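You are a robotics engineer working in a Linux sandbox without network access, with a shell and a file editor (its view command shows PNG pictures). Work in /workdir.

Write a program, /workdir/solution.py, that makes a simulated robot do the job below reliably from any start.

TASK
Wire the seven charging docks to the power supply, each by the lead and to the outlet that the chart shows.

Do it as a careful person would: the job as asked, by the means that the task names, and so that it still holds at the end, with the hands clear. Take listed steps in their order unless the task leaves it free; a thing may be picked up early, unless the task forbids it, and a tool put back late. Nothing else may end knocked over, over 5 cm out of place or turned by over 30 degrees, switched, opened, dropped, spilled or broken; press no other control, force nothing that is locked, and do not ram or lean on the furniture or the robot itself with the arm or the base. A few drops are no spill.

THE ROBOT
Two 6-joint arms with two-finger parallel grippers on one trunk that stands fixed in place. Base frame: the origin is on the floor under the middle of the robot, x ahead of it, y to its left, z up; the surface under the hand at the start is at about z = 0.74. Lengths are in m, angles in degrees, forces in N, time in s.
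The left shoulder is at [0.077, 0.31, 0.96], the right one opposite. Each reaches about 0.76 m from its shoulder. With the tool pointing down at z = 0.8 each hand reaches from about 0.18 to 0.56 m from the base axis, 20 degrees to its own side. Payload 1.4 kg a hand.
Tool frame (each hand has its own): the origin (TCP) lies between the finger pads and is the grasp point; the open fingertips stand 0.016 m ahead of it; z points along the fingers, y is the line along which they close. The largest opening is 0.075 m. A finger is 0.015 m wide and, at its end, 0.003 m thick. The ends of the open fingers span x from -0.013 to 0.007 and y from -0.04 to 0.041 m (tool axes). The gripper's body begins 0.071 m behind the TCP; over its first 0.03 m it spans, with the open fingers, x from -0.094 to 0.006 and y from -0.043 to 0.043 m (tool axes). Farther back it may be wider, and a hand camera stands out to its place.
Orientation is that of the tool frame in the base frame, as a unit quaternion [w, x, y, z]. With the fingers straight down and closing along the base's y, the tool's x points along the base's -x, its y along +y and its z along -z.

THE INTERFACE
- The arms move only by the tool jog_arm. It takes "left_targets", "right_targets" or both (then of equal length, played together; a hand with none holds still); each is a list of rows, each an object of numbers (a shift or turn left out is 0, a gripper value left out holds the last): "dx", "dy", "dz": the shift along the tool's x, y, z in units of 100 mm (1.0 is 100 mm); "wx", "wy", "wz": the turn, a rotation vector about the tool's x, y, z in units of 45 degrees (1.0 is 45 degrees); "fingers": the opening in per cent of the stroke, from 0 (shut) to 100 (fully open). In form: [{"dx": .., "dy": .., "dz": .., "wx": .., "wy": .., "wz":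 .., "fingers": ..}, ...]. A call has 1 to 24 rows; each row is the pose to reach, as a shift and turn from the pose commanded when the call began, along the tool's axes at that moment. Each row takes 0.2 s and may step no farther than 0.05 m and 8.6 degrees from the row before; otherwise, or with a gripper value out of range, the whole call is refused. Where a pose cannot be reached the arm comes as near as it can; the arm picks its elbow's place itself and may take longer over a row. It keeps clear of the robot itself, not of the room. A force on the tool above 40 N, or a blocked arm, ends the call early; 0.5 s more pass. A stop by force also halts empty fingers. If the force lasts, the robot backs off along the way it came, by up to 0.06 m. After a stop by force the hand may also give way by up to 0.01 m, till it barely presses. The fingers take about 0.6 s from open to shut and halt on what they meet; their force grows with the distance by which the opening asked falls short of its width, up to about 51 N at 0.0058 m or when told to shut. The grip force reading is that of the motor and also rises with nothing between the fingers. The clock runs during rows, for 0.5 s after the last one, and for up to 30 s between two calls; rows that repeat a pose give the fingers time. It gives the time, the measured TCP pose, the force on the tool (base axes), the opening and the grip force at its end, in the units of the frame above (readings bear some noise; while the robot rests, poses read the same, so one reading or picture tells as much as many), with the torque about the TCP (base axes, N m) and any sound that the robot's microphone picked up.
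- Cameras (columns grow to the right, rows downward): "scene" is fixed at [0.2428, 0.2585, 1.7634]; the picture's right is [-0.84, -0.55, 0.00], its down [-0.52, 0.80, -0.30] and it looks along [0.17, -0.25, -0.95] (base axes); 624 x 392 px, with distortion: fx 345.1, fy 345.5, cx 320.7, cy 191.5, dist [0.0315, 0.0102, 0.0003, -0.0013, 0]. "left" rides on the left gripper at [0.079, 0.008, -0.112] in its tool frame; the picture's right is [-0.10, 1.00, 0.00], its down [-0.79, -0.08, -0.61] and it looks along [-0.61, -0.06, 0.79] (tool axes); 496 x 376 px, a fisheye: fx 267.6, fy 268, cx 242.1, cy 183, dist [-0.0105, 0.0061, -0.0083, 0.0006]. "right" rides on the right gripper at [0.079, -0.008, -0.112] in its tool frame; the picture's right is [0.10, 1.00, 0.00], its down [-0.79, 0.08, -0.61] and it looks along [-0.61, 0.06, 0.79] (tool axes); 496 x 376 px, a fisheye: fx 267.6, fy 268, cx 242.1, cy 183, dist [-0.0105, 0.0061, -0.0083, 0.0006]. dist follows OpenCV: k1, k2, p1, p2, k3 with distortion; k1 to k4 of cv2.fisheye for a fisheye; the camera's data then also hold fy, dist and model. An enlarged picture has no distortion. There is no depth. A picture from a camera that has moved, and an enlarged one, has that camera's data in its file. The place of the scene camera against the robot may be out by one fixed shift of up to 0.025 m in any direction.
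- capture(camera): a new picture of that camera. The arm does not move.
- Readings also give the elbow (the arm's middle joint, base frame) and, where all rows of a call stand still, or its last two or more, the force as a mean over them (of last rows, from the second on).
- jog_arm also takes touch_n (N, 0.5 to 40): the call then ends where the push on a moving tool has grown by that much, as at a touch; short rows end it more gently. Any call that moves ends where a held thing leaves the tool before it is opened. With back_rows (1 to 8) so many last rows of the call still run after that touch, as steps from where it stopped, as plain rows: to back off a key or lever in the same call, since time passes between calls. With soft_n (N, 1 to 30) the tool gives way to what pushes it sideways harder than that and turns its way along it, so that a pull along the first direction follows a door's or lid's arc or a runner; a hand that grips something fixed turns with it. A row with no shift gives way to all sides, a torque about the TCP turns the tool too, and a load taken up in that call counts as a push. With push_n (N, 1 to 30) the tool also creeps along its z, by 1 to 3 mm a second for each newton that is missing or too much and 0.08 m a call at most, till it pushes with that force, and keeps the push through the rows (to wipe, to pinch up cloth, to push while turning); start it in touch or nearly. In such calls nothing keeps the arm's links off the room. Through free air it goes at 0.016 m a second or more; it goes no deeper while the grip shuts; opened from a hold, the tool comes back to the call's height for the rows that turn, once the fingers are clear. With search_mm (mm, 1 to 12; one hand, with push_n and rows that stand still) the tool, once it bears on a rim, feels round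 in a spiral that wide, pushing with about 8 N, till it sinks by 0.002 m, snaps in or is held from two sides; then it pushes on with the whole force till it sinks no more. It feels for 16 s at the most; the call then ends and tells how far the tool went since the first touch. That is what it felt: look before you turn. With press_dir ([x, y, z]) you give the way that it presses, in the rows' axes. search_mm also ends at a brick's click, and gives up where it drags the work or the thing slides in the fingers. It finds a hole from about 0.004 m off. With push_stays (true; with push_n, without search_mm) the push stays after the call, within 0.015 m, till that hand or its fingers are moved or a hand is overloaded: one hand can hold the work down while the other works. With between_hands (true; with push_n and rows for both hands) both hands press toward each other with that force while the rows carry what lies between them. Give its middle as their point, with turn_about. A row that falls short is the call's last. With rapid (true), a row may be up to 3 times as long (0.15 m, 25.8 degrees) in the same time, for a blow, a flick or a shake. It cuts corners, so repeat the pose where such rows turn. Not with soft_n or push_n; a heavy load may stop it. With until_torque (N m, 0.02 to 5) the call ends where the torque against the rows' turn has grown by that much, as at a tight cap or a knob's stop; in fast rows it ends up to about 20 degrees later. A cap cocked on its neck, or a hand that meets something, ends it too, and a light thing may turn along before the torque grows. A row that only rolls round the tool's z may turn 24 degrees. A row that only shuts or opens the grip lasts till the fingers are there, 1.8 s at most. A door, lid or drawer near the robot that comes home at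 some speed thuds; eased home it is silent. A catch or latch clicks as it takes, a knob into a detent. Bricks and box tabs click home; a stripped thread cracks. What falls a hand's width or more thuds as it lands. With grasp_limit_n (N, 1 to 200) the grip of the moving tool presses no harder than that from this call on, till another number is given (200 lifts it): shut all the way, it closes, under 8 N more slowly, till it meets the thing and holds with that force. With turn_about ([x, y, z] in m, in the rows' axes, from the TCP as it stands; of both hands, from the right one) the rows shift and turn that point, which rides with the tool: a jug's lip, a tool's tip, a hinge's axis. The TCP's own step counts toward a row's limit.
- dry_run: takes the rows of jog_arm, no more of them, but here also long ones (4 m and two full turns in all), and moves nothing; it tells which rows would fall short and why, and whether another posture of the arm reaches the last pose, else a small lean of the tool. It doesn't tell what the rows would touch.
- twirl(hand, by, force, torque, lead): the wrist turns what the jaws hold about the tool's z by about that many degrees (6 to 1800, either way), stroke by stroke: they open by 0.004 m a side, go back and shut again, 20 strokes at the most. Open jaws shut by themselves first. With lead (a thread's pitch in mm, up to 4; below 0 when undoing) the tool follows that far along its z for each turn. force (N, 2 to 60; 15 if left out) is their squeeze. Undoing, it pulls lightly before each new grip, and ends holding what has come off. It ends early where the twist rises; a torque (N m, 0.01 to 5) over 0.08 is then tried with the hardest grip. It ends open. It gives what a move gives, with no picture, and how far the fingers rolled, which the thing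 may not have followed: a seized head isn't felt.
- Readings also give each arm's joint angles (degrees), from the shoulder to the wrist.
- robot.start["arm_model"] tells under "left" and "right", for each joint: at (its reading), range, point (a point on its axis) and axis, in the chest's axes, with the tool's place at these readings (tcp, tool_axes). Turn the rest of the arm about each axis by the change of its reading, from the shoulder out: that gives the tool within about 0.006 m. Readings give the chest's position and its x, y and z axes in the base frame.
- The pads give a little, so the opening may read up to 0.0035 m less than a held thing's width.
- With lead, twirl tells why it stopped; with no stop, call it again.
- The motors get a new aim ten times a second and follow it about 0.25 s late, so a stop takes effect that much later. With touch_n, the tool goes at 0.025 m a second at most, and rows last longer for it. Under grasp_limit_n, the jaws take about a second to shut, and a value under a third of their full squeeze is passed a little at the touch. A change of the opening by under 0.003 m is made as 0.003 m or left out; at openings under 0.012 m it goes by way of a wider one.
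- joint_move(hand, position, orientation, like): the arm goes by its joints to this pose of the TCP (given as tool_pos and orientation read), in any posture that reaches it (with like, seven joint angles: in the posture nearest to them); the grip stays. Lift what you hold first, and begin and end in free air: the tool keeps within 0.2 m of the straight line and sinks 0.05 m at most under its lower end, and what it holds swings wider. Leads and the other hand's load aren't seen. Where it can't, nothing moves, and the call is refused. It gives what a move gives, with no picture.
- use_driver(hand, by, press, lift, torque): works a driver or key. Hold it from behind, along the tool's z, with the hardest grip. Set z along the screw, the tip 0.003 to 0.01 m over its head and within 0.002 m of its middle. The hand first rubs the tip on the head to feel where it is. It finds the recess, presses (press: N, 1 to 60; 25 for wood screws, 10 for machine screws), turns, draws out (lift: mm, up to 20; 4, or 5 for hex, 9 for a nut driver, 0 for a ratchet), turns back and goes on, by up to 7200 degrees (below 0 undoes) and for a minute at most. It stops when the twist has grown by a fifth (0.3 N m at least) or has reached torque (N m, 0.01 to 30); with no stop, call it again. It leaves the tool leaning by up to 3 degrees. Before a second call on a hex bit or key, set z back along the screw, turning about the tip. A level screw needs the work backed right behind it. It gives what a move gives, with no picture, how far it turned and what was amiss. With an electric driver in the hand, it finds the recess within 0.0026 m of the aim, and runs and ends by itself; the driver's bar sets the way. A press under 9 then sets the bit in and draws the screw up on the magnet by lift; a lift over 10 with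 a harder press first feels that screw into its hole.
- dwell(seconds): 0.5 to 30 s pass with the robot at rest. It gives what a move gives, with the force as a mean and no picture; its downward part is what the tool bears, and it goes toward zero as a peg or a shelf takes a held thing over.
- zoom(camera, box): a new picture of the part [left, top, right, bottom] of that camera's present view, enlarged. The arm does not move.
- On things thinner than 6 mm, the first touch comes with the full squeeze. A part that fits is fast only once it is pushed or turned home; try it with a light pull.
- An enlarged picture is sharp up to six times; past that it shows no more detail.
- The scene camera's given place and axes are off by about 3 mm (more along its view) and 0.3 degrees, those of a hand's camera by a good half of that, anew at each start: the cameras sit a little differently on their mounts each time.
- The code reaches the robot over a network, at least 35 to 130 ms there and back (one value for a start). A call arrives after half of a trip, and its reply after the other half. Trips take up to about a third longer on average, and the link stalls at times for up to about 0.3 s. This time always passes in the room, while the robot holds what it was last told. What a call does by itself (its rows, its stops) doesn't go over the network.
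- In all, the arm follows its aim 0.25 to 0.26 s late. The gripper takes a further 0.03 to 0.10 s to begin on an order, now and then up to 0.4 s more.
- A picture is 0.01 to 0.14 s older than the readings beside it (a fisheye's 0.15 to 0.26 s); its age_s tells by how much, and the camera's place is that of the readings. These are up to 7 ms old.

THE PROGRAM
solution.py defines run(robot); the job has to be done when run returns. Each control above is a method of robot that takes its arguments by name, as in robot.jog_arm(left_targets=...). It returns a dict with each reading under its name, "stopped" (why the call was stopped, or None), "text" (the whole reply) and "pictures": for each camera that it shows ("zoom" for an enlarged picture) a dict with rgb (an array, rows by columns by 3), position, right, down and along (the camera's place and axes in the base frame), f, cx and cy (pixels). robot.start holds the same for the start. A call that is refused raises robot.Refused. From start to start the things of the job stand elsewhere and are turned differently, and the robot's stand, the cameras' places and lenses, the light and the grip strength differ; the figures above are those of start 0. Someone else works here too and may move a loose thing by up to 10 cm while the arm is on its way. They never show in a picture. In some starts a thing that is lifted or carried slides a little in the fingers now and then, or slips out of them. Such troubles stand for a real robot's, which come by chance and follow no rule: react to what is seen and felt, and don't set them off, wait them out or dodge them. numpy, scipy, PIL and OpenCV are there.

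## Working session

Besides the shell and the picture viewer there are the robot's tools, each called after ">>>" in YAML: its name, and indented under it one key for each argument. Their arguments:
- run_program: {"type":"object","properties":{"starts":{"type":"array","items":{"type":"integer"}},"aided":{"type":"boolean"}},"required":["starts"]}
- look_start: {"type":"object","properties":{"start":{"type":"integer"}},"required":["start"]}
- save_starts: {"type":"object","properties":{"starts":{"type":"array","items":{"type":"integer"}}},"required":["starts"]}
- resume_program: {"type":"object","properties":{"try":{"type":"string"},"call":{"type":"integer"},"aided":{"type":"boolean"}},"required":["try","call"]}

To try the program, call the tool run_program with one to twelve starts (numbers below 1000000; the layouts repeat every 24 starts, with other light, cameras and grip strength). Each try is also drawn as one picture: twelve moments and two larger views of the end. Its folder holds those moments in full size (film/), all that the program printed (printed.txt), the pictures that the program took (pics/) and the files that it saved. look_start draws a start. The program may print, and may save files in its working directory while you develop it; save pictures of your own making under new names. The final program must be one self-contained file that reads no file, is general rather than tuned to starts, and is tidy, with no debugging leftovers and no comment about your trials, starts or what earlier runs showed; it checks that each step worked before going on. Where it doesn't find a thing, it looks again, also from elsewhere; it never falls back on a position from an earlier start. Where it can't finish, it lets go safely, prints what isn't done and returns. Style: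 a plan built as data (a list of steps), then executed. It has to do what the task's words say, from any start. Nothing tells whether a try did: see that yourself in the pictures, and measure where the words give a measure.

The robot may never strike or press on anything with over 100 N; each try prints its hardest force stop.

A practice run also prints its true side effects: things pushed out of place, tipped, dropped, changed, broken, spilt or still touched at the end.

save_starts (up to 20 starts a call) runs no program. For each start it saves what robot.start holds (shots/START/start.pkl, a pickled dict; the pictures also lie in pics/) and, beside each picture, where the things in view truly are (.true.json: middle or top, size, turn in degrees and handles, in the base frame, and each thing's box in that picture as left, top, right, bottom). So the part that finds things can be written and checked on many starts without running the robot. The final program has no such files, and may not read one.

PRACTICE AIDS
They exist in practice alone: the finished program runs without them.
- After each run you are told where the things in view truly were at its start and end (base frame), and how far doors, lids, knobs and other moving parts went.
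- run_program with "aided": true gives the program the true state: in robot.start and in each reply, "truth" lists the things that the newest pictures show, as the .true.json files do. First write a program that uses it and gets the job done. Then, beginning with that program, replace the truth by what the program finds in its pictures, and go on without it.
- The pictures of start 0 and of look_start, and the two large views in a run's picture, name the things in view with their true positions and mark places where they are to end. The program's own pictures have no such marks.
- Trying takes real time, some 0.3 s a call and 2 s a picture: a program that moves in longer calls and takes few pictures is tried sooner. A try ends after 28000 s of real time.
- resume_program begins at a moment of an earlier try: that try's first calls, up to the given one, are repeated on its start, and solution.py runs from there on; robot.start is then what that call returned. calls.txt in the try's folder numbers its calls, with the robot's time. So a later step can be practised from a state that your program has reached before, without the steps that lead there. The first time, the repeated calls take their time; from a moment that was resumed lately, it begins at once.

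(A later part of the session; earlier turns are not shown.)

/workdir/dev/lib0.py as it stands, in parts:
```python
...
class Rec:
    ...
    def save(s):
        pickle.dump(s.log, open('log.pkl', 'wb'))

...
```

```bash
cd /workdir; cp solution.py dev/solution_clean_29.py; ls runs/029_start188 runs/029_start188/film; ls runs/029_start188/pics | tail -8; cat dev/sum.sh
```

```text
runs/029_start188:
calls.txt
film
film.png
pics
printed.txt
solution.py

runs/029_start188/film:
00_0s.png
01_35s.png
02_85s.png
03_123s.png
04_193s.png
05_270s.png
06_417s.png
07_572s.png
08_706s.png
09_828s.png
10_1021s.png
11_1179s.png
832_zoom.json
832_zoom.png
835_zoom.json
835_zoom.png
837_zoom.json
837_zoom.png
839_zoom.json
839_zoom.png
#!/bin/bash
# condensed story of a run
for d in /workdir/runs/$1*; do echo "## $(basename $d) $(grep MODE $d/printed.txt)"; 
python3 - $d/printed.txt <<'P'
import sys,re
out=[];cur=None
for l in open(sys.argv[1]):
    m=re.match(r"\[c(\d+) v(-?\d+)\] (.*)",l)
    if not m:
        if l.startswith(('not done','gave up')) or 'Error' in l: out.append('\n  '+l.strip())
        continue
    c,v,t=m.groups()
    if t.startswith('====='):
        n=t.split()[1]; a=re.sub(r"[()',]",'',' '.join(t.split()[2:])).replace('outlet ','o').replace(' dock','')
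        if n in('get_bearings','finish','wire'): continue
        cur=' %s%s@%s'%({'connect':'','make_room':'room:','move_back':'back:'}.get(n,n+':'),a[:12],v)
        if n!='make_room': out.append(cur); cur=None
    else:
        k=None
        if t.startswith('TROUBLE'): k='[v%s %s]'%(v,t[8:].replace('the ','').replace(' plug','')[:40])
        elif t.startswith('put'): k='+put'
        elif t.startswith('socket'): k='.'
        elif t.startswith('tug'): k='+tug'
        elif t.startswith('draw out'): k='+DRAW'
        elif t.startswith('swing'): k='~'
        elif t.startswith('start over'): k=' OVER@'+v
        elif t.startswith('too wide'): k='+wide'
        elif 'pop' in t: k='+POP'
        if k:
            if cur: out.append(cur); cur=None
            out.append(k)
print(''.join(out)[:int(2500)])
P
done
```

View /workdir/runs/029_start188/film.png

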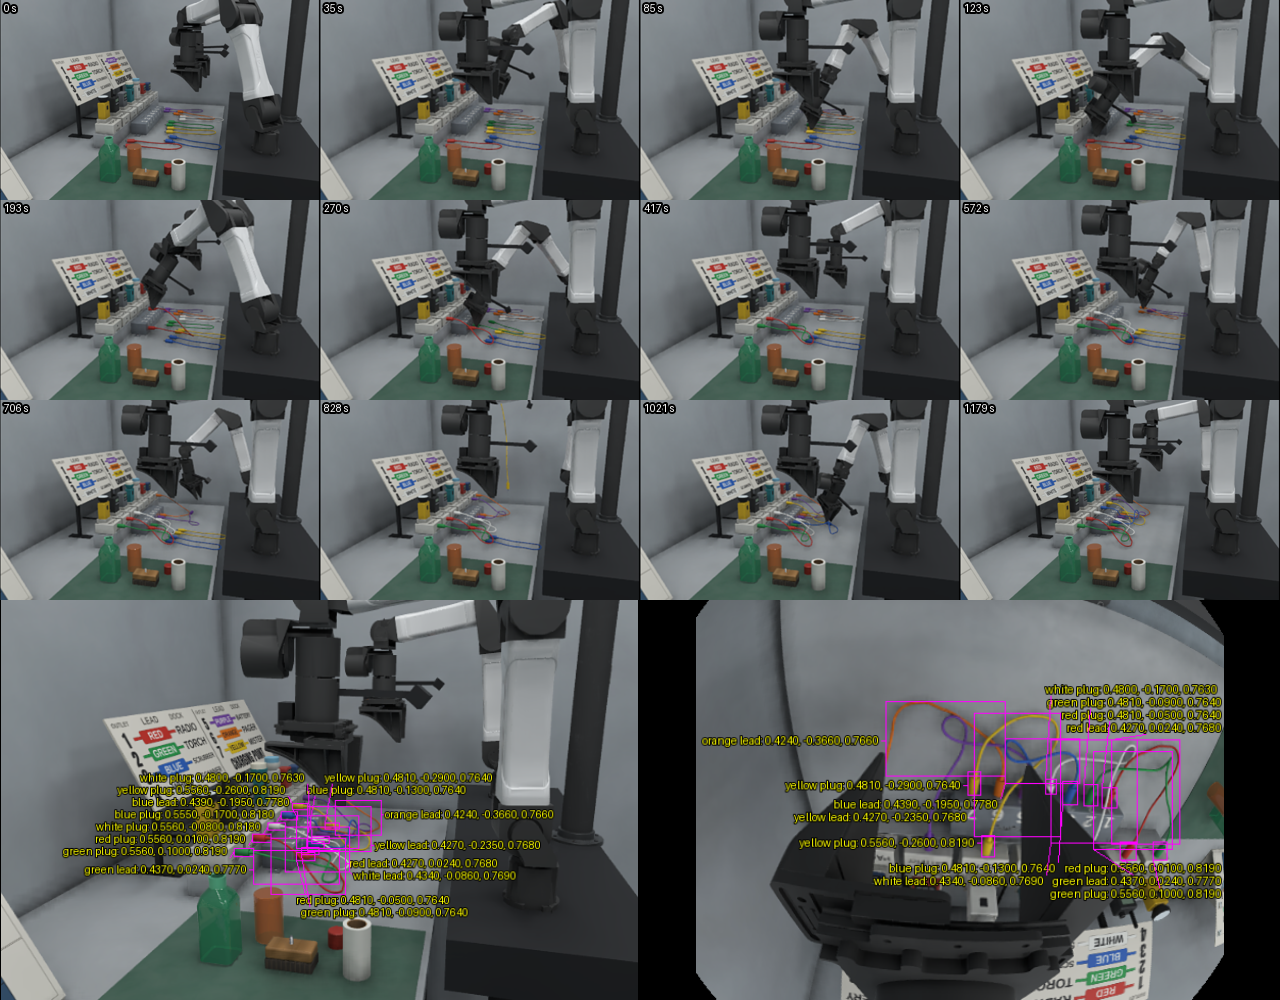

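```bash
cd /workdir; cat > dev/last.py <<'E'
import sys,glob,os
from PIL import Image, ImageDraw
run=sys.argv[1]; back=int(sys.argv[2]) if len(sys.argv)>2 else 1
ds=sorted(glob.glob(f'runs/{run}_start*'))
ims=[]
for d in ds:
    fs=sorted(glob.glob(d+'/pics/*_zoom.png'),key=lambda f:int(os.path.basename(f).split('_')[0]))
    im=Image.open(fs[-back]).convert('RGB'); im=im.resize((600,int(600*im.height/im.width)))
    ImageDraw.Draw(im).text((4,4),d.split('start')[1],fill=(255,255,0)); ims.append(im)
h=max(i.height for i in ims); cols=3
M=Image.new('RGB',(600*cols,h*((len(ims)+cols-1)//cols)))
for k,i in enumerate(ims): M.paste(i,(600*(k%cols),h*(k//cols)))
M.save('v/a.png'); print(M.size)
E
python3 dev/last.py 029; for d in runs/029_*; do echo $d $(grep -c -i "thud" $d/calls.txt) $(grep -c -i "left the tool\|slip" $d/calls.txt); done; head -5 runs/029_start191/calls.txt; grep -n -i "stop" runs/029_start191/calls.txt | head
```

```text
(1800, 2400)
runs/029_start179 0 0
runs/029_start180 0 0
runs/029_start182 0 0
runs/029_start183 0 0
runs/029_start184 0 0
runs/029_start185 0 0
runs/029_start186 0 0
runs/029_start187 0 0
runs/029_start188 0 0
runs/029_start189 0 0
runs/029_start190 0 0
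runs/029_start191 0 0
1 0.8 s joint_move
2 3.0 s jog_arm
3 3.9 s joint_move
4 6.1 s jog_arm
5 6.2 s zoom
```

View /workdir/v/a.png

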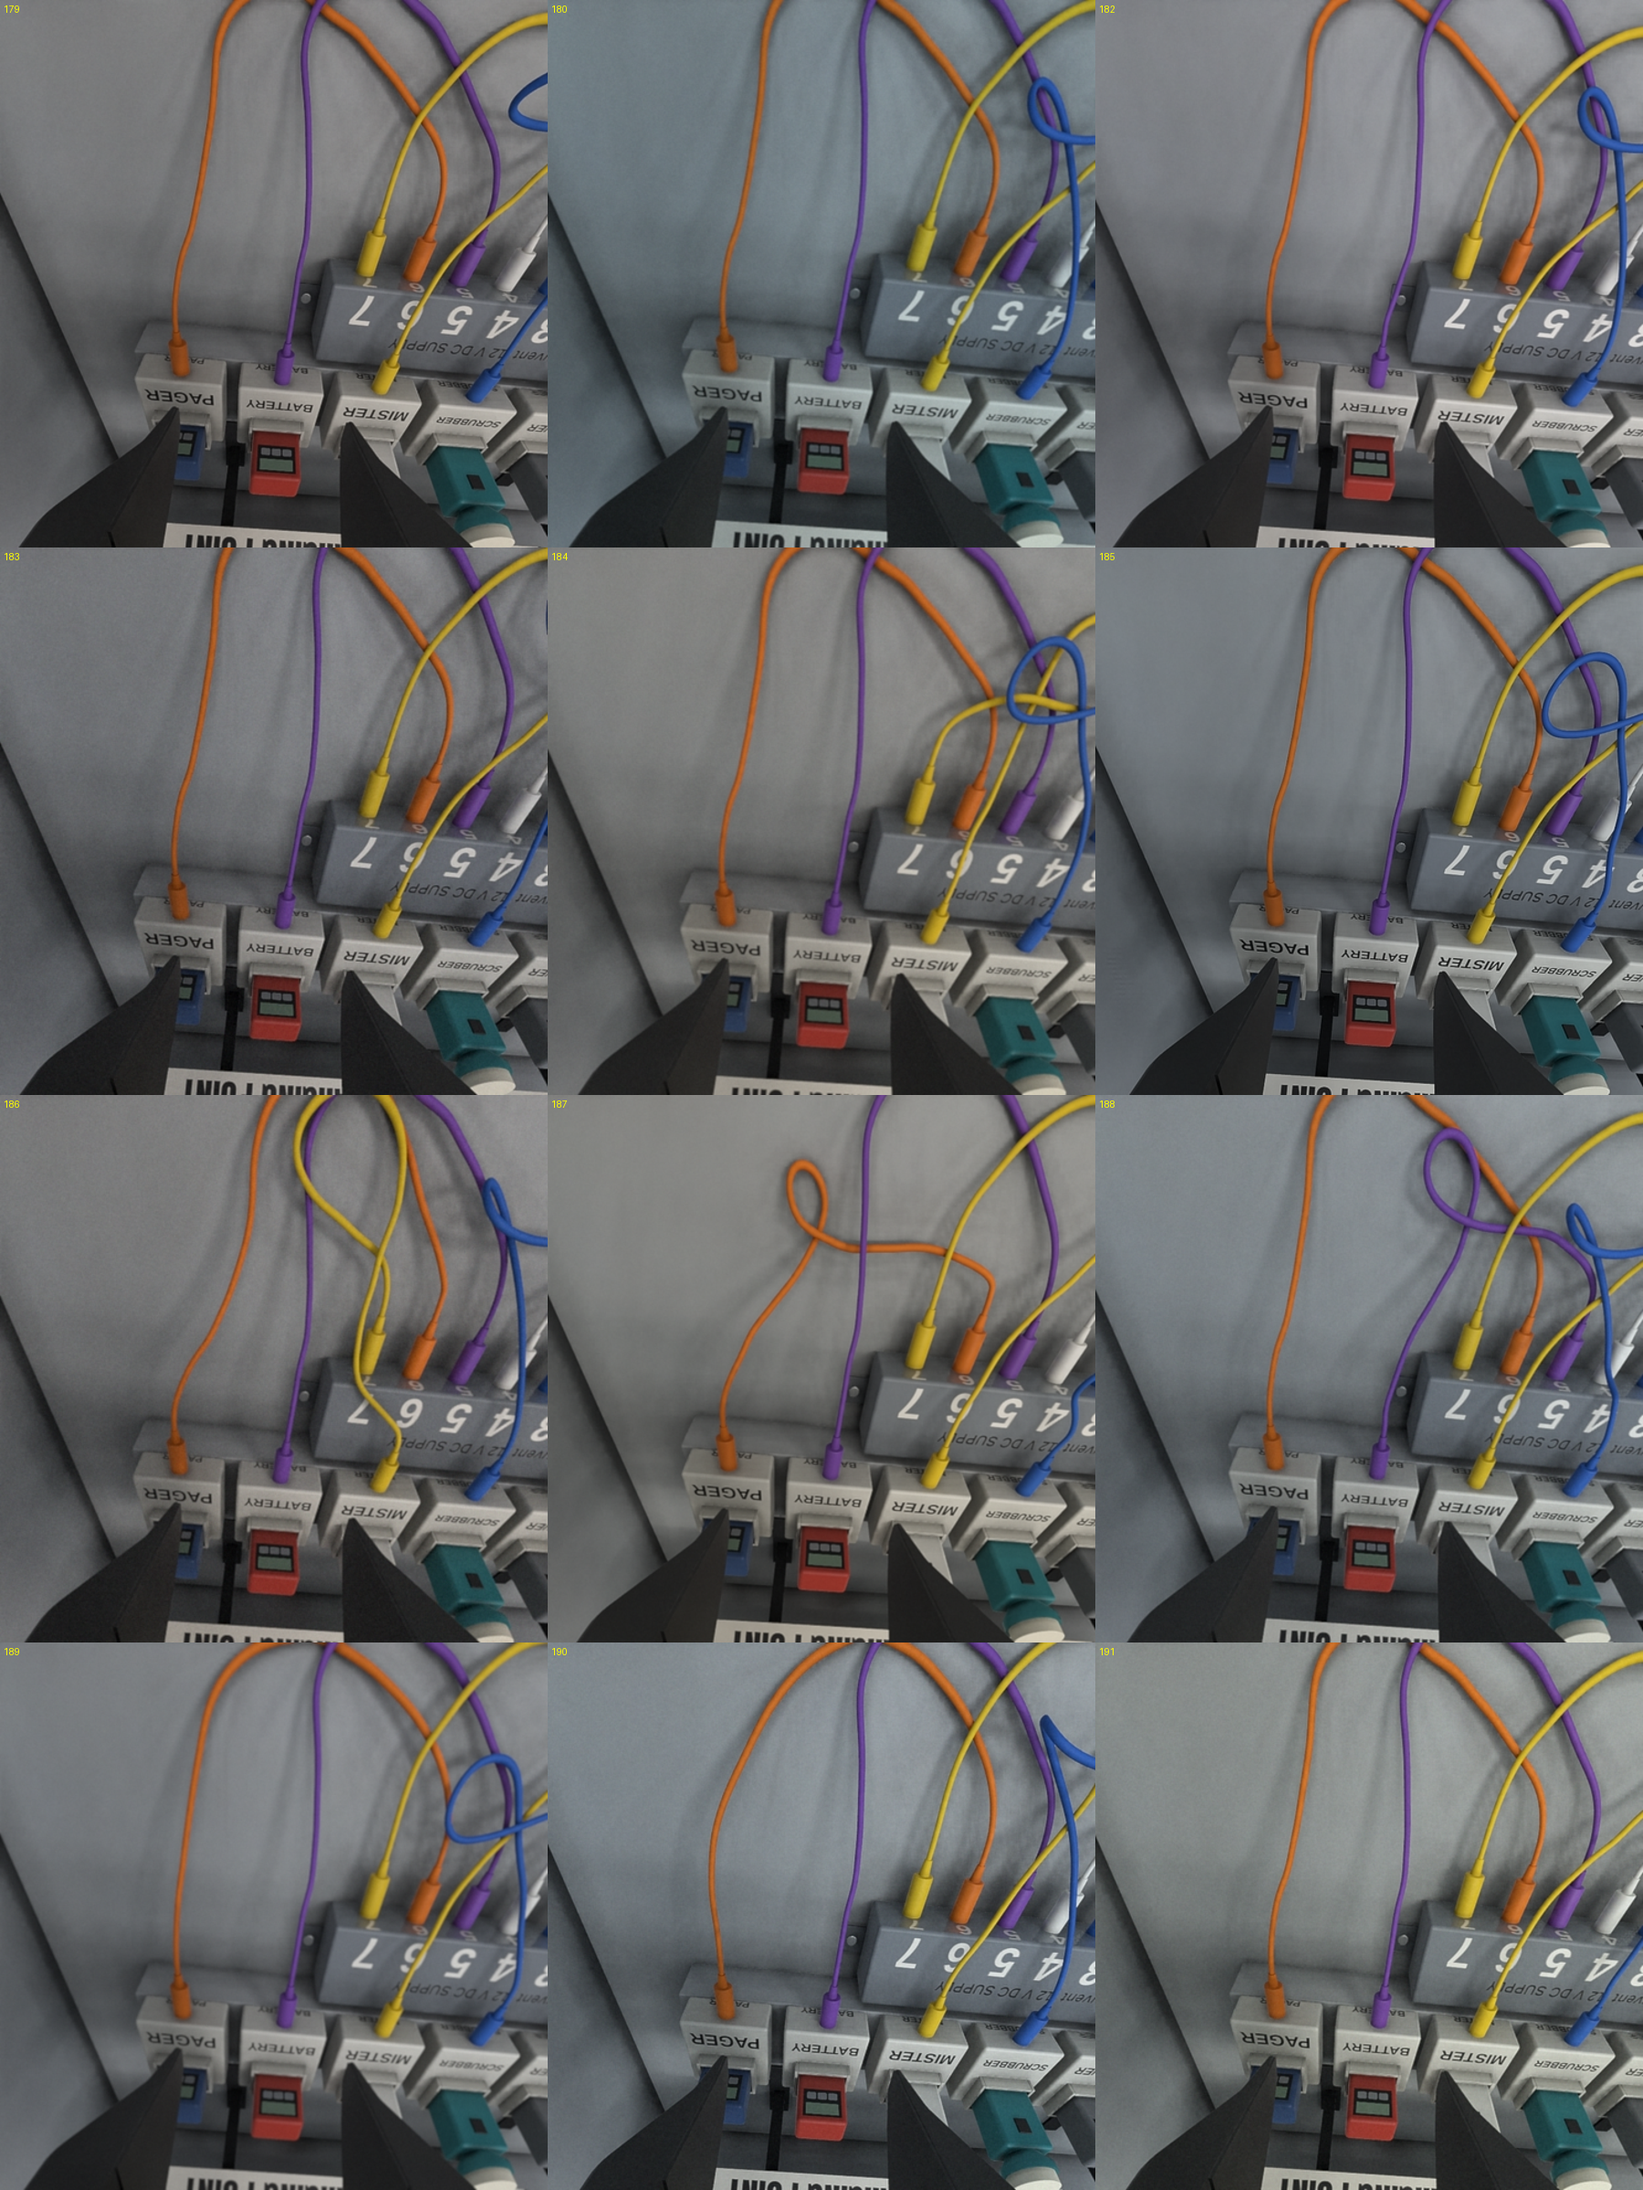

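```bash
cd /workdir; sed -n 620,1000p solution.py
```

```text
        """The tool's pose in the base frame at these joint angles, and its Jacobian."""
        T, axes, pivots = np.eye(4), [], []
        for axis, pivot, angle in zip(self.axes, self.pivots, joints - self.zero):
            axes.append(T[:3, :3] @ axis)
            pivots.append(apply(T, pivot))
            R = turn(axis * angle)
            T = T @ pose(R, pivot - R @ pivot)
        T = T @ self.home
        return T, np.vstack([np.cross(axes, T[:3, 3] - np.array(pivots)).T, np.transpose(axes)])

    def solve(self, T, joints):
        """The joint angles for a pose in the base frame, and whether they reach it."""
        for _ in range(30):
            reached, jacobian = self.chain(joints)
            error = difference(T, reached)
            if np.abs(error).max() < 1e-5:
                return joints, True
            step = np.linalg.solve(jacobian.T @ jacobian + 1e-5 * np.eye(6), jacobian.T @ error)
            joints = np.clip(joints + step * min(1, 0.5 / np.abs(step).max()), *self.limits)
        return joints, False

    def true_mount(self, errors):
        return pose(turn(errors[15:]), errors[12:15]) @ self.mount

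    def true_poses(self, joints, errors):
        """The true poses of the tool and of the camera."""
        tool = pose(turn(errors[3:6]), errors[:3]) @ self.chain(joints + errors[6:12])[0]
        return tool, tool @ self.true_mount(errors)

    @property
    def base(self):
        return pose(turn(self.errors[3:6]), self.errors[:3])

    @property
    def tool(self):
        return self.true_poses(self.joints, self.errors)[0]

    @property
    def camera(self):
        return self.true_poses(self.joints, self.errors)[1]

    def joints_for(self, T, near=POSTURE):
        """The joint angles for a true pose, and whether they reach it."""
        offsets = self.errors[6:12]
        joints, reached = self.solve(np.linalg.inv(self.base) @ T, near + offsets)
        return (joints - offsets, reached) if reached or near is POSTURE else self.joints_for(T)

    def slope(self, joints, point):
        """How a point of the tool moves in the station frame with each joint."""
        T, jacobian = self.chain(joints + self.errors[6:12])
        return self.base[:3, :3] @ (jacobian[:3] + np.cross(jacobian[3:].T, T[:3, :3] @ point).T)

    def reaches(self, T, elbow=45 * DEG):
        """Whether a true pose leaves the elbow this bent, and room to the limits, robot and bench."""
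        _, side, level = apply(T, HAND_AND_WRIST).T
        if np.any((side < BENCH[0]) | ((side > BENCH[1]) & (level < BENCH[2]))):
            return False
        joints, reached = self.joints_for(T)
        low, high = self.limits + np.array([[3, 72, 3, 3, 3, 3], [-3, -3, -14, -2, -3, -3]]) * DEG
        x, y, z = apply(self.chain(joints)[0], HAND_AND_WRIST).T
        return bool(reached and joints[2] > elbow and np.all((low < joints) & (joints < high))
                    and np.all((x > STAND[0]) | (z > STAND[1]))
                    and np.all((-self.side * y < PARKED[0]) | (z < PARKED[1])))

    # Readings and calibration.

    def ask(self, control, **arguments):
        """Calls one of the robot's controls."""
        try:
            return getattr(self.robot, control)(**arguments)
        except self.robot.Refused as refusal:
            raise Trouble(f"the robot refused {control}: {refusal}") from refusal

    def read(self, reply):
        w, x, y, z = reply[f"{self.name}_orientation"]
        T = pose(Rotation.from_quat([x, y, z, w]).as_matrix(), reply[f"{self.name}_tool_pos"])
        self.angles = reply[f"{self.name}_joint angles"]
        self.joints = self.solve(T, np.array(self.angles)[JOINTS] * DEG)[0]
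        self.width = reply[f"{self.name}_width"]
        self.sounds += str(reply.get("heard", ""))

    def learn(self, camera, information):
        """Takes in one more true camera pose, measured at the present joint angles."""
        floor = np.diag(np.r_[[0.4 * MM] * 3, [0.13 * DEG] * 3] ** 2)
        spread = np.linalg.inv(information + np.diag([1e2] * 3 + [1e1] * 3)) + floor
        self.sightings.append((self.joints, camera, np.linalg.cholesky(np.linalg.inv(spread)).T))
        for _ in range(3 if len(self.sightings) < 4 else 1):
            self.refit()

    def centre_on(self, hold):
        """Takes in that a held thing lies midway between the fingers. Returns its corrected hold."""
        seen = np.linalg.inv(self.true_mount(self.errors)) @ hold
        self.centres.append(seen[:3, 3])
        self.refit()
        return self.true_mount(self.errors) @ seen

    def refit(self):
        """Improves the arm's errors by one step, to fit all that its camera has seen."""
        scale = np.r_[[1.0] * 3, 1 * DEG, 1 * DEG, 20 * DEG, 0.2 * DEG, [0.8 * DEG] * 2,
                      [3 * DEG] * 3, [1.5 * MM] * 3, [0.2 * DEG] * 3]
        centre = np.median(self.centres, axis=0) if self.centres else None

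        def misfit(errors):
            misses = [weight @ difference(seen, self.true_poses(joints, errors)[1])
                      for joints, seen, weight in self.sightings]
            aside = 0 if centre is None else apply(self.true_mount(errors), centre)[1]
            return np.r_[np.ravel(misses), aside / (0.3 * MM)]

        miss = misfit(self.errors)
        slope = np.array([misfit(self.errors + 1e-6 * e) - miss for e in np.eye(18)]).T / 1e-6
        size = np.linalg.norm(miss[:-1].reshape(-1, 6), axis=1) * (len(self.sightings) >= 8)
        weight = np.r_[np.repeat(1 / (1 + (size / (8 + 2 * np.median(size))) ** 2), 6), 1]
        normal = slope.T @ (slope * weight[:, None]) + np.diag(scale ** -2)
        pull = slope.T @ (weight * miss) + self.errors / scale ** 2
        self.errors = self.errors - np.linalg.solve(normal, pull)

    def look(self, points=None, box=None):
        """An enlarged picture round these points of the station frame, or of this box."""
        if box is None:
            local = apply(np.linalg.inv(self.camera), points)
            radial = np.maximum(np.hypot(local[:, 0], local[:, 1]), 1e-9)
            bent = np.arctan2(radial, local[:, 2]) / radial * self.lens["f"]
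            pixels = local[:, :2] * bent[:, None] + (self.lens["cx"], self.lens["cy"])
            size = np.array(self.lens["rgb"].shape[1::-1])
            low, high = (np.clip(corner, 0, size) for corner in (pixels.min(axis=0), pixels.max(axis=0)))
            half = np.maximum((high - low) / 2, 40)
            middle = np.clip((low + high) / 2, half, size - half)
            box = np.r_[middle - half, middle + half]
        picture = self.ask("zoom", camera=self.name, box=[int(round(side)) for side in box])["pictures"]["zoom"]
        self.joints = self.solve(camera_pose(picture) @ np.linalg.inv(self.mount), self.joints)[0]
        self.tones.append(np.median(picture["rgb"], axis=(0, 1)) + 1)
        return View(picture, self.camera, even_gain(np.array(self.tones)))

    # Motion.

    def settle(self):
        """Commands the pose that the arm is in. Returns whether the robot took that."""
        self.command = self.chain(self.joints)[0]
        x, y, z, w = Rotation.from_matrix(self.command[:3, :3]).as_quat().tolist()
        try:
            self.read(self.ask("joint_move", hand=self.name, position=self.command[:3, 3].tolist(),
                               orientation=[w, x, y, z], like=list(self.angles)))
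        except Trouble:
            return False
        return True

    def jog(self, rows):
        """Plays rows. Returns whether they ran to the end; a stop resets both arms' commands."""
        reply = self.ask("jog_arm", **{f"{self.name}_targets": rows})
        self.read(reply)
        if reply["stopped"] or "out of reach" in reply["text"]:
            self.command = self.partner.command = None
            self.partner.read(reply)
            return False
        return True

    def send(self, commands, opening=None):
        """Plays commanded poses (base frame). Returns whether they ran to the end."""
        known = self.command is not None or self.settle()
        steps, last = [], self.command
        for T in commands:
            gap = difference(T, last)
            count = int(max(np.linalg.norm(gap[:3]) / 0.045, np.linalg.norm(gap[3:]) / (8 * DEG))) + 1
            steps += [nudged(last, gap * (k + 1) / count) for k in range(count)]
            last = T
        for first in range(0, len(steps), 24):
            rows = []
            for T in steps[first:first + 24]:
                local = np.linalg.inv(self.command) @ T
                values = np.r_[local[:3, 3] / 0.1, turn_vector(local[:3, :3]) / (45 * DEG)]
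                rows.append(dict(zip(("dx", "dy", "dz", "wx", "wy", "wz"), values.tolist())))
                if opening is not None:
                    rows[-1]["fingers"] = 100 * opening / STROKE
            self.command = T
            if not self.jog(rows):
                return False
        if not known:
            self.command = None
        return True

    def track(self, path, free=True, opening=None):
        """Follows a path of joint angles, leading each joint by the lag that its friction causes."""
        commands, last, way = [], self.joints, np.zeros(6)
        for joints in path:
            moving = np.abs(joints - last) > 0.04 * DEG
            way = np.where(moving, np.sign(joints - last), way)
            last = np.where(moving, joints, last)
            commands.append(self.chain(np.clip(joints + self.bias + way * self.friction, *self.limits))[0])
        if not self.send(commands, opening):
            return False
        short = (path[-1] - self.joints) * np.abs(way)
        self.strain = np.abs(self.bias + short)[WRIST].max()
        if free:
            self.bias = np.clip(self.bias + 0.6 * np.clip(short, -1.5 * DEG, 1.5 * DEG), -4 * DEG, 4 * DEG)
            self.friction = np.clip(self.friction + 0.1 * way * np.clip(short, -0.4 * DEG, 0.25 * DEG),
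                                    0.2 * DEG, 1.6 * DEG)
        return True

    def move(self, *targets, pace=30 * MM, **options):
        """Goes along straight lines through true poses, pace metres a row, and ends gently."""
        marks, lengths, last = [self.joints], [0.0], self.tool
        for target in targets:
            gap = difference(target, last)
            rows = max(np.linalg.norm(gap[:3]) / pace, np.linalg.norm(gap[3:]) / (6.5 * DEG))
            count = int(rows) + 2
            for k in range(count):
                joints, reached = self.joints_for(nudged(last, gap * (k + 1) / count), marks[-1])
                if reached:
                    swing = np.abs(joints - marks[-1]).max() / (8 * DEG)
                    lengths.append(lengths[-1] + max(rows / count, swing, 1e-6))
                    marks.append(joints)
            last = target
        if not reached:
            raise Trouble(f"the {self.name} arm does not reach there")
        steady = np.linspace(0, lengths[-1], int(lengths[-1]) + 2)[1:]
        stops = np.r_[steady[:-1], steady[-1] - np.array([0.5, 0.2, 0.05, 0]) * steady[0]]
        path = np.array([np.interp(stops, lengths, column) for column in np.transpose(marks)]).T
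        if not self.track(path, **options):
            raise Trouble(f"the {self.name} arm was stopped on its way")

    def joints_toward(self, point, goal, which, axes):
        """Joint angles that bring a point of the tool to goal along some axes, by some joints."""
        joints = self.joints.copy()
        for _ in range(3):
            error = goal - apply(self.true_poses(joints, self.errors)[0], point)
            joints[which] += np.linalg.lstsq(axes @ self.slope(joints, point)[:, which], axes @ error, rcond=None)[0]
        return joints

    def creep(self, point, goal, free=True):
        """Takes a point of the tool a short way to goal with the wrist held still."""
        step = self.joints_toward(point, goal, SHOULDER_AND_ELBOW, np.eye(3)) - self.joints
        step[np.abs(step) < 0.06 * DEG] = 0
        self.track([self.joints + step * share for share in (0.1, 0.35, 0.65, 0.9, 1)], free)

    def trim(self, point, goal, axes, tolerance=0.6 * MM):
        """Brings a point of the tool to goal along two axes by the wrist, which moves finely."""
        for _ in range(5):
            if np.abs(axes @ (goal - apply(self.tool, point))).max() < tolerance:
                break
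            step = np.clip(self.joints_toward(point, goal, WRIST, axes) - self.joints, -3 * DEG, 3 * DEG)
            step[np.abs(step) < 0.1 * DEG] = 0
            self.track([self.joints + step] * 2)

    def press(self, target, point, forces):
        """Holds a true pose while a point of the tool pushes along x with these forces in turn.

        Each joint is led by just the angle that its spring needs, so the tool does not tip.
        """
        joints = self.joints_for(target, self.joints)[0]
        lead = self.slope(joints, point)[0] / STIFFNESS
        self.send([self.chain(joints + self.bias + lead * force)[0] for force in forces])

    def relax(self):
        """Takes all push off the joints. A stop has done that already."""
        self.bias = np.clip(self.bias, -0.3 * DEG, 0.3 * DEG)
        if self.command is not None:
            self.send([self.chain(self.joints)[0]] * 2)

    def grip(self, opening):
        self.jog([{"fingers": 100 * opening / STROKE}] * 2)


# ------------------------------------------------------------------- getting to know the place

TILT = 30 * DEG
WIDE = (95, 20, 395, 320)  # a part of the hand camera's picture round the fingers
# The supply, the docks on their riser and the devices in them: front, half width, top.
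BLOCKS = np.array([(0, 152, 20), (70, 325, 40), (75, 305, 70), (108, 300, 160)]) * MM


def box_round(middle, reach):
    return np.asarray(middle) + np.array(list(np.ndindex(2, 2, 2))) * 2 * np.asarray(reach) - reach


def clearance(tool, plugged=()):
    """How far the hand stays from the station and the plugs in these sockets; below 0 if it hits."""
    x, y, z = apply(tool, HAND).T[:, :, None]
    gaps = [np.maximum.reduce([BLOCKS[:, 0] - x, np.abs(y) - BLOCKS[:, 1], z - BLOCKS[:, 2]]).min()]
    for socket in plugged:
        face, side, level = SOCKETS[socket]
        gaps.append(np.maximum(face - 2 * HALF - x, np.hypot(y - side, z - level) - RADIUS).min())
    return min(gaps)


def take_bearings(arm, view):
    """Places a view by the sockets it shows and teaches the arm. Returns whether that worked."""
    prior = view.camera
    result = recognise_station(view) if len(arm.sightings) < 5 else follow_station(view)
    if result is None:
        view.camera = prior
        return False
    if len(arm.sightings) == 0:
        arm.errors[:3] = view.camera[:3, 3] - prior[:3, 3]
    arm.learn(view.camera, result[1])
    return True


def park(arm):
    """Lifts a hand out of the other one's way, beside its own shoulder."""
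    rest = arm.base @ tool_pose([0.30, arm.side * 0.33, 1.0], 0)
    if np.linalg.norm(arm.tool[:3, 3] - rest[:3, 3]) > 30 * MM:
        lifted = shifted(arm.tool, UP * max(0, rest[2, 3] - 0.1 - arm.tool[2, 3]))
        try:
            arm.move(lifted, rest, pace=45 * MM)
        except Trouble:
            aside = np.array([0, arm.side * 90 * MM, 0])
            arm.move(shifted(arm.tool, aside), shifted(lifted, aside), rest)


def calibrate(arm):
    """Finds the station and looks at it from several postures to learn the arm's errors."""
    for x, y, z in ((0.36, 0.08, 0.92), (0.36, -0.03, 0.92), (0.33, 0.2, 0.92), (0.3, 0.08, 0.95)):
        arm.move(arm.base @ tool_pose([x, arm.side * y, z], 25 * DEG), pace=45 * MM)
        if take_bearings(arm, arm.look(box=WIDE)):
            break
    else:
        raise Trouble(f"the {arm.name} hand does not find the power supply")
    for x, y, z, tilt, heading in ((-90, 0, 110, 35, -15), (-70, 60, 80, 20, 10), (-80, 150, 90, 35, -15),
                                   (-90, 200, 130, 20, -35), (-130, 120, 150, 10, 0), (-70, 90, 90, 35, 0),
                                   (-60, 20, 80, 30, 0)):
        targets = (tool_pose(np.array([x, arm.side * (y + out), z]) * MM, tilt * DEG, arm.side * heading * DEG)
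                   for out in (0, 40, 80, 120))
        target = next(filter(arm.reaches, targets), None)
        if target is not None:
            arm.move(target, pace=40 * MM)
            take_bearings(arm, arm.look(box=WIDE))
    if len(arm.sightings) < 5:
        raise Trouble(f"the {arm.name} hand sees too little of the station")


# ------------------------------------------------------------------------- handling one plug

OPENING = 22 * MM
GRIPPED = (12 * MM, 14.4 * MM)  # the opening that is read with a plug's body alone in the fingers
EMPTY = 0.5 * MM  # an opening under this means that the fingers hold nothing
HEEL = np.array([6 * MM, 0, 16 * MM])  # the rear corner of the fingertips, in the tool frame
CARRY = 80 * MM  # the height at which a plug clears the station's sockets and the other leads
CLEAR = -135 * MM  # plugs this far back lie behind the loops of the leads that are wired
LANDING = -120 * MM  # where the hanging plug of a lifted lead is set down
BRINK = -235 * MM  # plugs farther back than this may be pushed off the table
ASIDE = 340 * MM  # plugs this far to the side lie beyond those loops
AT_REST = np.r_[4 * MM, 4 * MM, 1.5 * MM, 1e-6, 3 * DEG, 3 * DEG]  # slack of a plug seen before
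IN_HAND = np.r_[4 * MM, 2 * MM, 1.5 * MM, 1e-6, 6 * DEG, 2 * DEG]  # slack of a held plug


def holding(tilt=TILT, behind=3 * MM, shallower=0.0, reverse=False):
    """The pose of a held plug in the tool frame, with the fingertips behind its middle."""
    plug = plug_pose(behind + 16 * MM * np.sin(tilt), 0, -11 * MM - shallower, np.pi * reverse)
    return np.linalg.inv(tool_pose([0, 0, 0], tilt)) @ plug


def seated(socket, short=0.0):
    """The pose of a plug in a socket, or this far short of it."""
    return pose(position=SOCKETS[socket] - [HALF + short, 0, 0])


def tool_for(plug, hold):
    return plug @ np.linalg.inv(hold)


def is_firm(arm, hold, margin=0.0):
    """Whether the fingers have a plug's body so squarely that it cannot slip under a push."""
    along, _, height = apply(np.linalg.inv(hold), HEEL)
    return (abs(along + 7.5 * MM) < 8.5 * MM - margin and height < 1 * MM - margin
            and 12.9 * MM < arm.width < GRIPPED[1])


def can_insert(arm, socket, hold, elbow=45 * DEG, room=7 * MM):
    tool = tool_for(seated(socket), hold)
    above = shifted(tool, [-42 * MM, 0, CARRY - SOCKETS[socket][2]])
    return clearance(tool) > room and arm.reaches(tool, elbow) and arm.reaches(above, elbow)


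def backed_off(arm, tool, rise, back):
    """A pose above this one and behind it, as far as the arm has room for that."""
    forward = unit(np.cross(tool[:3, 1], UP))
    spots = [shifted(tool, UP * rise - forward * back * share) for share in (1, 0.6, 0.3, 0)]
    return next(filter(arm.reaches, spots), spots[-1])


def hover(arm, place, hold, opening):
```

```bash
cd /workdir; sed -n 1000,1300p solution.py
```

```text
def hover(arm, place, hold, opening):
    """Comes in from behind, under what hangs over a place, and looks at it from close by."""
    tool = tool_for(place, hold)
    arm.move(backed_off(arm, tool, 75 * MM, 40 * MM), opening=opening)
    arm.move(backed_off(arm, tool, 30 * MM, 14 * MM), pace=20 * MM)
    return arm.look(box_round(place[:3, 3] + UP * 5 * MM, [34 * MM, 30 * MM, 17 * MM]))


def close_on(arm, place, hold):
    """Lowers the fingers the last of the way round a plug or a cable, and shuts them."""
    cradle, middle = hold[:3, 3], place[:3, 3]
    arm.move(shifted(tool_for(place, hold), UP * 12 * MM), pace=10 * MM)
    arm.trim(cradle, middle, place[:3, :2].T, 1 * MM)
    arm.creep(cradle, middle, free=False)
    short = (apply(arm.tool, cradle) - middle)[2]
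    if short > 2 * MM:
        arm.creep(cradle, middle - UP * min(short, 5 * MM), free=False)
    arm.grip(0)


def grasp(arm, colour, plug, hold, sight=UP, opening=OPENING):
    """Comes down on a plug and closes on it. Returns its pose in the hand.

    The plug may lie higher than was thought, along the line of sight on which it was seen.
    """
    view = hover(arm, plug, hold, opening)
    x, y = plug[:2, 3]
    priors = [shifted(plug, sight / sight[2] * rise * MM) for rise in (0, 6, 12)]
    priors += [other for _, other in find_plugs(view, colour, (x - 16 * MM, x + 16 * MM, y - 16 * MM, y + 16 * MM))
               if other[:3, 0] @ plug[:3, 0] > 0.9 and abs((other[:3, 3] - plug[:3, 3]) @ plug[:3, 1]) < 9 * MM]
    fits = [fit_plug(view, colour, prior, AT_REST, 5 * MM) for prior in priors]
    plug, agreement = max(fits, key=lambda fit: fit[1] - 0.01 * (fit[0][2, 3] + distance(fit[0], plug)) / MM)
    if agreement < 0.4:
        raise Trouble(f"the {colour} plug is no longer where it was")
    close_on(arm, plug, hold)
    if arm.width > GRIPPED[1]:
        arm.grip(OPENING - 2 * MM)
        arm.creep(hold[:3, 3], plug[:3, 3] + UP * 3.5 * MM, free=False)
        arm.grip(0)
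    if arm.width < GRIPPED[0]:
        raise Trouble(f"the fingers missed the {colour} plug")
    slip = (np.linalg.inv(plug) @ arm.tool @ hold)[:3, 3]
    return hold @ pose(position=-slip * [1, 0, 1])


def grasp_cable(arm, colour, place, hold):
    """Comes down on a cable and closes on it. The white one may not show in the hand's shade."""
    view = hover(arm, place, hold, 17 * MM)
    (own, others), offsets = lead_masks(view, colour), np.arange(-9, 9.1, 0.5)
    shares = [share_of(view, own, place, range(-6, 7), offset + np.arange(-2.5, 3)) - 0.02 * abs(offset)
              for offset in offsets]
    if max(shares) > 0.4:
        place = shifted(place, place[:3, 1] * offsets[np.argmax(shares)] * MM)
    elif colour != "white" or share_of(view, others, place, range(-6, 7), range(-6, 7)) > 0.1:
        raise Trouble(f"the {colour} cable is no longer where it was")
    close_on(arm, place, hold)
    if not EMPTY < arm.width < 2.8 * MM or (arm.tool @ hold - place)[2, 3] > 7.5 * MM:
        raise Trouble(f"the fingers do not have the {colour} cable alone")


def check_hold(arm, colour, hold, also=()):
    """Measures how the plug sits in the fingers. Returns that and the picture."""
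    view = arm.look(np.vstack([apply(arm.tool @ hold, box_round([0, 0, 0], [20 * MM, 16 * MM, 14 * MM])), *also]))
    fits = [fit_plug(view, colour, arm.tool @ shifted(hold, [0, aside, 0]), IN_HAND, tool=arm.tool)
            for aside in (0, -4 * MM, 4 * MM)]
    plug, agreement = fits[np.argmax([agreement for _, agreement in fits] - np.array([0, 0.15, 0.15]))]
    if arm.width < GRIPPED[0] or agreement < 0.4:
        raise Trouble(f"the {colour} plug sits badly in the fingers")
    return np.linalg.inv(arm.tool) @ plug, view


def haul(arm, colour, *tools, pace=25 * MM):
    """Takes what the hand holds through these poses in stages, feeling for a snagged lead."""
    least = GRIPPED[0] if arm.width > GRIPPED[0] else EMPTY
    for tool in tools:
        for stage in stages(arm.tool, tool, 70 * MM):
            if not arm.joints_for(stage)[1] and tool is not tools[-1]:
                continue
            before = arm.tool
            arm.move(stage, pace=pace)
            if arm.width < least:
                raise Trouble(f"the {colour} lead slipped out of the fingers")
            if arm.strain > 5 * DEG:
                arm.move(before, free=False)
                raise Trouble(f"the {colour} lead is snagged")


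def carry(arm, colour, hold, goal, height):
    """Takes the held plug over to goal at this height."""
    rise = height - (arm.tool @ hold)[2, 3]
    lift = [backed_off(arm, arm.tool, rise, 0.3 * rise)] if rise > 12 * MM else []
    over = [tool_for(shifted(goal, UP * (height - goal[2, 3])), hold)] if height > goal[2, 3] + 8 * MM else []
    haul(arm, colour, *lift, *over, tool_for(goal, hold))


def aloft(arm, x, y, z, tilts=(30, 45, 60, 75, 90)):
    """A pose that the arm reaches at this height, as near to x and y as it can."""
    spots = (tool_pose([x + ahead * MM, y + arm.side * aside * MM, z], tilt * DEG)
             for aside in range(0, 300, 30) for ahead in (0, 20, 40) for tilt in tilts)
    for spot in filter(arm.reaches, spots):
        return spot
    raise Trouble(f"the {arm.name} arm does not reach that high")


def swing_over(arm, colour, y, height):
    """Takes the held plug sideways in an arc, so that its cable is lifted over the other leads."""
    rise = max(CARRY - arm.tool[2, 3], 0)
    haul(arm, colour, backed_off(arm, arm.tool, rise, 0.3 * rise), aloft(arm, -55 * MM, y, height))


def draw_out(arm, colour, side, toward):
    """Lifts a lead by the held plug till it hangs clear of the others, and lays it on top of them.

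    The plug is tipped up as it rises, so that what lies on it slides off. The other plug comes
    down at y = side. The hand goes back as that one touches the table, which keeps it from sliding
    to the table's edge, and ends beside it, on the side of toward.
    """
    x, y = np.clip(arm.tool[:2, 3], (-170 * MM, -330 * MM), (-80 * MM, 330 * MM))
    offset = np.copysign(max(abs(toward - side) / 2, 60 * MM), toward - side)
    up = [aloft(arm, x, y, z * MM, (75, 60, 45, 90)) for z in (130, 250, 360, 460, 560)]
    down = [aloft(arm, LANDING + ahead * MM, side, z * MM)
            for ahead, z in ((30, 560), (30, 460), (30, 370), (-50, 260))]
    haul(arm, colour, *up, *down, aloft(arm, LANDING + 20 * MM, side + offset, 130 * MM))


def withdraw(arm):
    """Lifts a hand above the leads."""
    rise = 115 * MM - arm.tool[2, 3]
    if rise > 10 * MM:
        arm.move(backed_off(arm, arm.tool, rise, 35 * MM))


def let_go(arm):
    """Opens the fingers a little and lifts them clear."""
    arm.relax()
    arm.grip(OPENING)
    arm.move(backed_off(arm, arm.tool, 36 * MM, 9 * MM), pace=12 * MM, free=False)
    withdraw(arm)


def lay_down(arm, colour, hold, spot):
    far = np.linalg.norm(difference(spot, arm.tool @ hold)[:2]) > 80 * MM
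    carry(arm, colour, hold, shifted(spot, UP * 12 * MM), 50 * MM if far else 20 * MM)
    arm.creep(hold[:3, 3], spot[:3, 3] + UP * 1 * MM, free=False)
    let_go(arm)


def tug(arm, colour, hold, spot):
    """Draws a plug by its held cable out from under what lies on it, and trails it to a spot."""
    out = shifted(arm.tool, UP * 10 * MM - (arm.tool @ hold)[:3, 0] * 35 * MM)
    end = shifted(tool_for(spot, hold), UP * 8 * MM)
    way = [out] if arm.reaches(out) and clearance(out) > 0 else []
    if abs(difference(end, (way or [arm.tool])[0])[:3] @ spot[:3, 1]) > 25 * MM:
        way.append(shifted(end, UP * 25 * MM + spot[:3, 0] * 45 * MM))
    haul(arm, colour, *way, end, pace=15 * MM)
    let_go(arm)


def push(arm, hold, mouth, depth, forces):
    """Pushes the held plug along the socket's axis. Returns how far its tip is from the mouth."""
    tip = apply(hold, TIP)
    arm.press(tool_for(pose(position=mouth - TIP + [depth, 0, 0]), hold), tip, forces)
    return apply(arm.tool, tip) - mouth


def is_straight(arm, hold, off):
    """Whether a firmly held plug, with its tip this far from a mouth, is on the socket's axis."""
    return np.abs(off[1:]).max() < 5 * MM and is_firm(arm, hold)


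def push_home(arm, hold, mouth):
    """Pushes ever harder while the plug stays on the socket's axis. Returns whether it snapped in."""
    arm.sounds = ""
    for depth, forces, deepest in ((8, (4, 4), 14), (10, (8, 11, 11), 18), (11, (11, 15, 18, 20, 20), 20),
                                   (12, (12, 18, 23, 26, 26), 22)):
        off = push(arm, hold, mouth, depth * MM, forces)
        if "snap" in arm.sounds or off[0] > deepest * MM or not is_straight(arm, hold, off):
            break
    return "snap" in arm.sounds


def push_if_caught(arm, hold, mouth):
    """Draws back lightly, and pushes hardest if the socket holds the plug. Returns whether it does."""
    off = push(arm, hold, mouth, -10 * MM, (0, 0))
    caught = off[0] > 0 and is_straight(arm, hold, off)
    if caught:
        push(arm, hold, mouth, 12 * MM, (10, 18, 20) if "snap" in arm.sounds else (10, 18, 24, 28, 30))
    return caught


def pull_out(arm, hold, mouth):
    """Pulls ever harder on the held plug. Returns whether it came out of its socket."""
    out = any(push(arm, hold, mouth, 6 * MM, [-force] * 3)[0] < 0 for force in (3, 6, 9, 12, 16, 20, 25))
    arm.relax()
    return out


def insert(arm, colour, socket, gripped):
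    """Lines the held plug up with the socket by sight and pushes it in till it snaps."""
    mouth = seen = SOCKETS[socket]
    across, hold = np.eye(3)[1:], gripped

    def line_up():
        arm.move(tool_for(seated(socket, 32 * MM), hold), tool_for(seated(socket, 22 * MM), hold), pace=8 * MM)

    def measure():
        measured, view = check_hold(arm, colour, gripped, box_round(mouth, [0, 10 * MM, 10 * MM]))
        if not (is_firm(arm, measured) and can_insert(arm, socket, measured, 33 * DEG, 2 * MM)):
            raise Trouble(f"the {colour} plug has shifted in the fingers")
        return measured, view

    carry(arm, colour, hold, seated(socket, 42 * MM), CARRY)
    line_up()
    take_bearings(arm, arm.look(box=WIDE))
    for aside in np.array([(0, 0, -0.6), (0, 0, -2), (0, 0, 1), (0, 2, -1), (0, -2, -1)]) * MM:
        hold, view = measure()
        if np.linalg.norm(difference(arm.tool @ hold, seated(socket))[4:]) > 2.5 * DEG:
            line_up()
            hold, view = measure()
        pixel = find_socket(view, mouth)
        seen = seen if pixel is None else view.on_plane(pixel, 0, mouth[0])
        goal, tip = seen + aside, apply(hold, TIP)
        arm.trim(tip, goal, across, 1.5 * MM)
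        arm.creep(tip, goal - [3 * MM, 0, 0])
        arm.trim(tip, goal, across)
        if np.abs(across @ (apply(arm.tool, tip) - goal)).max() < 2 * MM:
            arm.creep(tip, goal + [7 * MM, 0, 0], free=False)
            if push_home(arm, hold, goal) or push_if_caught(arm, hold, goal):
                return
        line_up()
    raise Trouble(f"the {colour} plug does not go into {socket}")


def free_hand(arm):
    """Lays down whatever a hand holds after a step went wrong, and lifts it."""
    x, y, z = arm.tool[:3, 3]
    if EMPTY < arm.width < 16 * MM and z > 5 * MM:
        spots = [tool_pose([back, y, TABLE + 23 * MM], tilt) for back in (CLEAR, -90 * MM) for tilt in (TILT, 0)]
        down = next(filter(arm.reaches, spots), spots[2])
        with contextlib.suppress(Trouble):
            arm.move(shifted(arm.tool, [down[0, 3] - x, 0, 0]), down, pace=15 * MM, free=False)
    with contextlib.suppress(Trouble):
        if arm.width < OPENING - 1 * MM or z < 20 * MM:
            let_go(arm)
        withdraw(arm)


# ------------------------------------------------------------------------------------ the job

ENDS = {colour: (f"outlet {outlet}", f"{dock} dock") for outlet, colour, dock in CHART}
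LEADS = {socket: colour for colour, sockets in ENDS.items() for socket in sockets}
MATES = {socket: mate for sockets in ENDS.values() for socket, mate in (sockets, sockets[::-1])}

# A way to take a plug: to "insert" it at once, to "move" it first, or to "tug" it by its cable.
# The fingers close on the place, which is back along the lead from the plug; the hold is that
# place in the tool frame.
Grip = collections.namedtuple("Grip", "cost purpose plug arm place hold back", defaults=[0.0])

# A step of the plan: the name of one of Job's methods, its arguments, and how often it may be tried.
Step = collections.namedtuple("Step", "action arguments attempts")


class Job:
    """Knows where the plugs lie and which are in, and carries out the plan's steps."""

    def __init__(self, robot):
        self.arms = {name: Arm(robot, name) for name in ("left", "right")}
        self.arms["left"].partner, self.arms["right"].partner = self.arms["right"], self.arms["left"]
        self.ready = []  # the arms that know where the station is
        self.lying = {colour: [] for colour in COLOURS}  # loose plugs, the last seen at the end
        self.plugged = set()
        self.home = set()  # the sockets whose plugs the last check saw fully in
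        self.tried = []  # the grips made since the last plug went in
        self.misses = collections.Counter()  # for each lead, the tries to fetch a plug that failed in a row
        self.attempted = set()  # the sockets that a plug has been brought to
        self.overview = None
        self.openings = itertools.cycle((OPENING, 34 * MM))  # so that a finger gets past a hanging cable
        self.stagger = itertools.cycle((0, 35 * MM, -35 * MM))  # so that no search repeats the last one

    def use(self, arm):
        """Gets the other arm out of this one's way."""
        park(arm.partner)
        return arm

    def nearest_arm(self, y):
        if not self.ready:
            raise Trouble("neither hand has found the station")
        return min(self.ready, key=lambda arm: abs(apply(arm.base, [0, arm.side * 0.31, 0])[1] - y))

    def wired(self):
        """The colours of the leads that are plugged in at one end or both."""
        return {LEADS[socket] for socket in self.plugged}

    def anchors(self, colour):
        """The sockets that a lead is plugged into."""
        return [socket for socket in self.plugged if LEADS[socket] == colour]

    def loose_ends(self, colour):
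        return 2 - len(self.anchors(colour))

    # Finding plugs.
```

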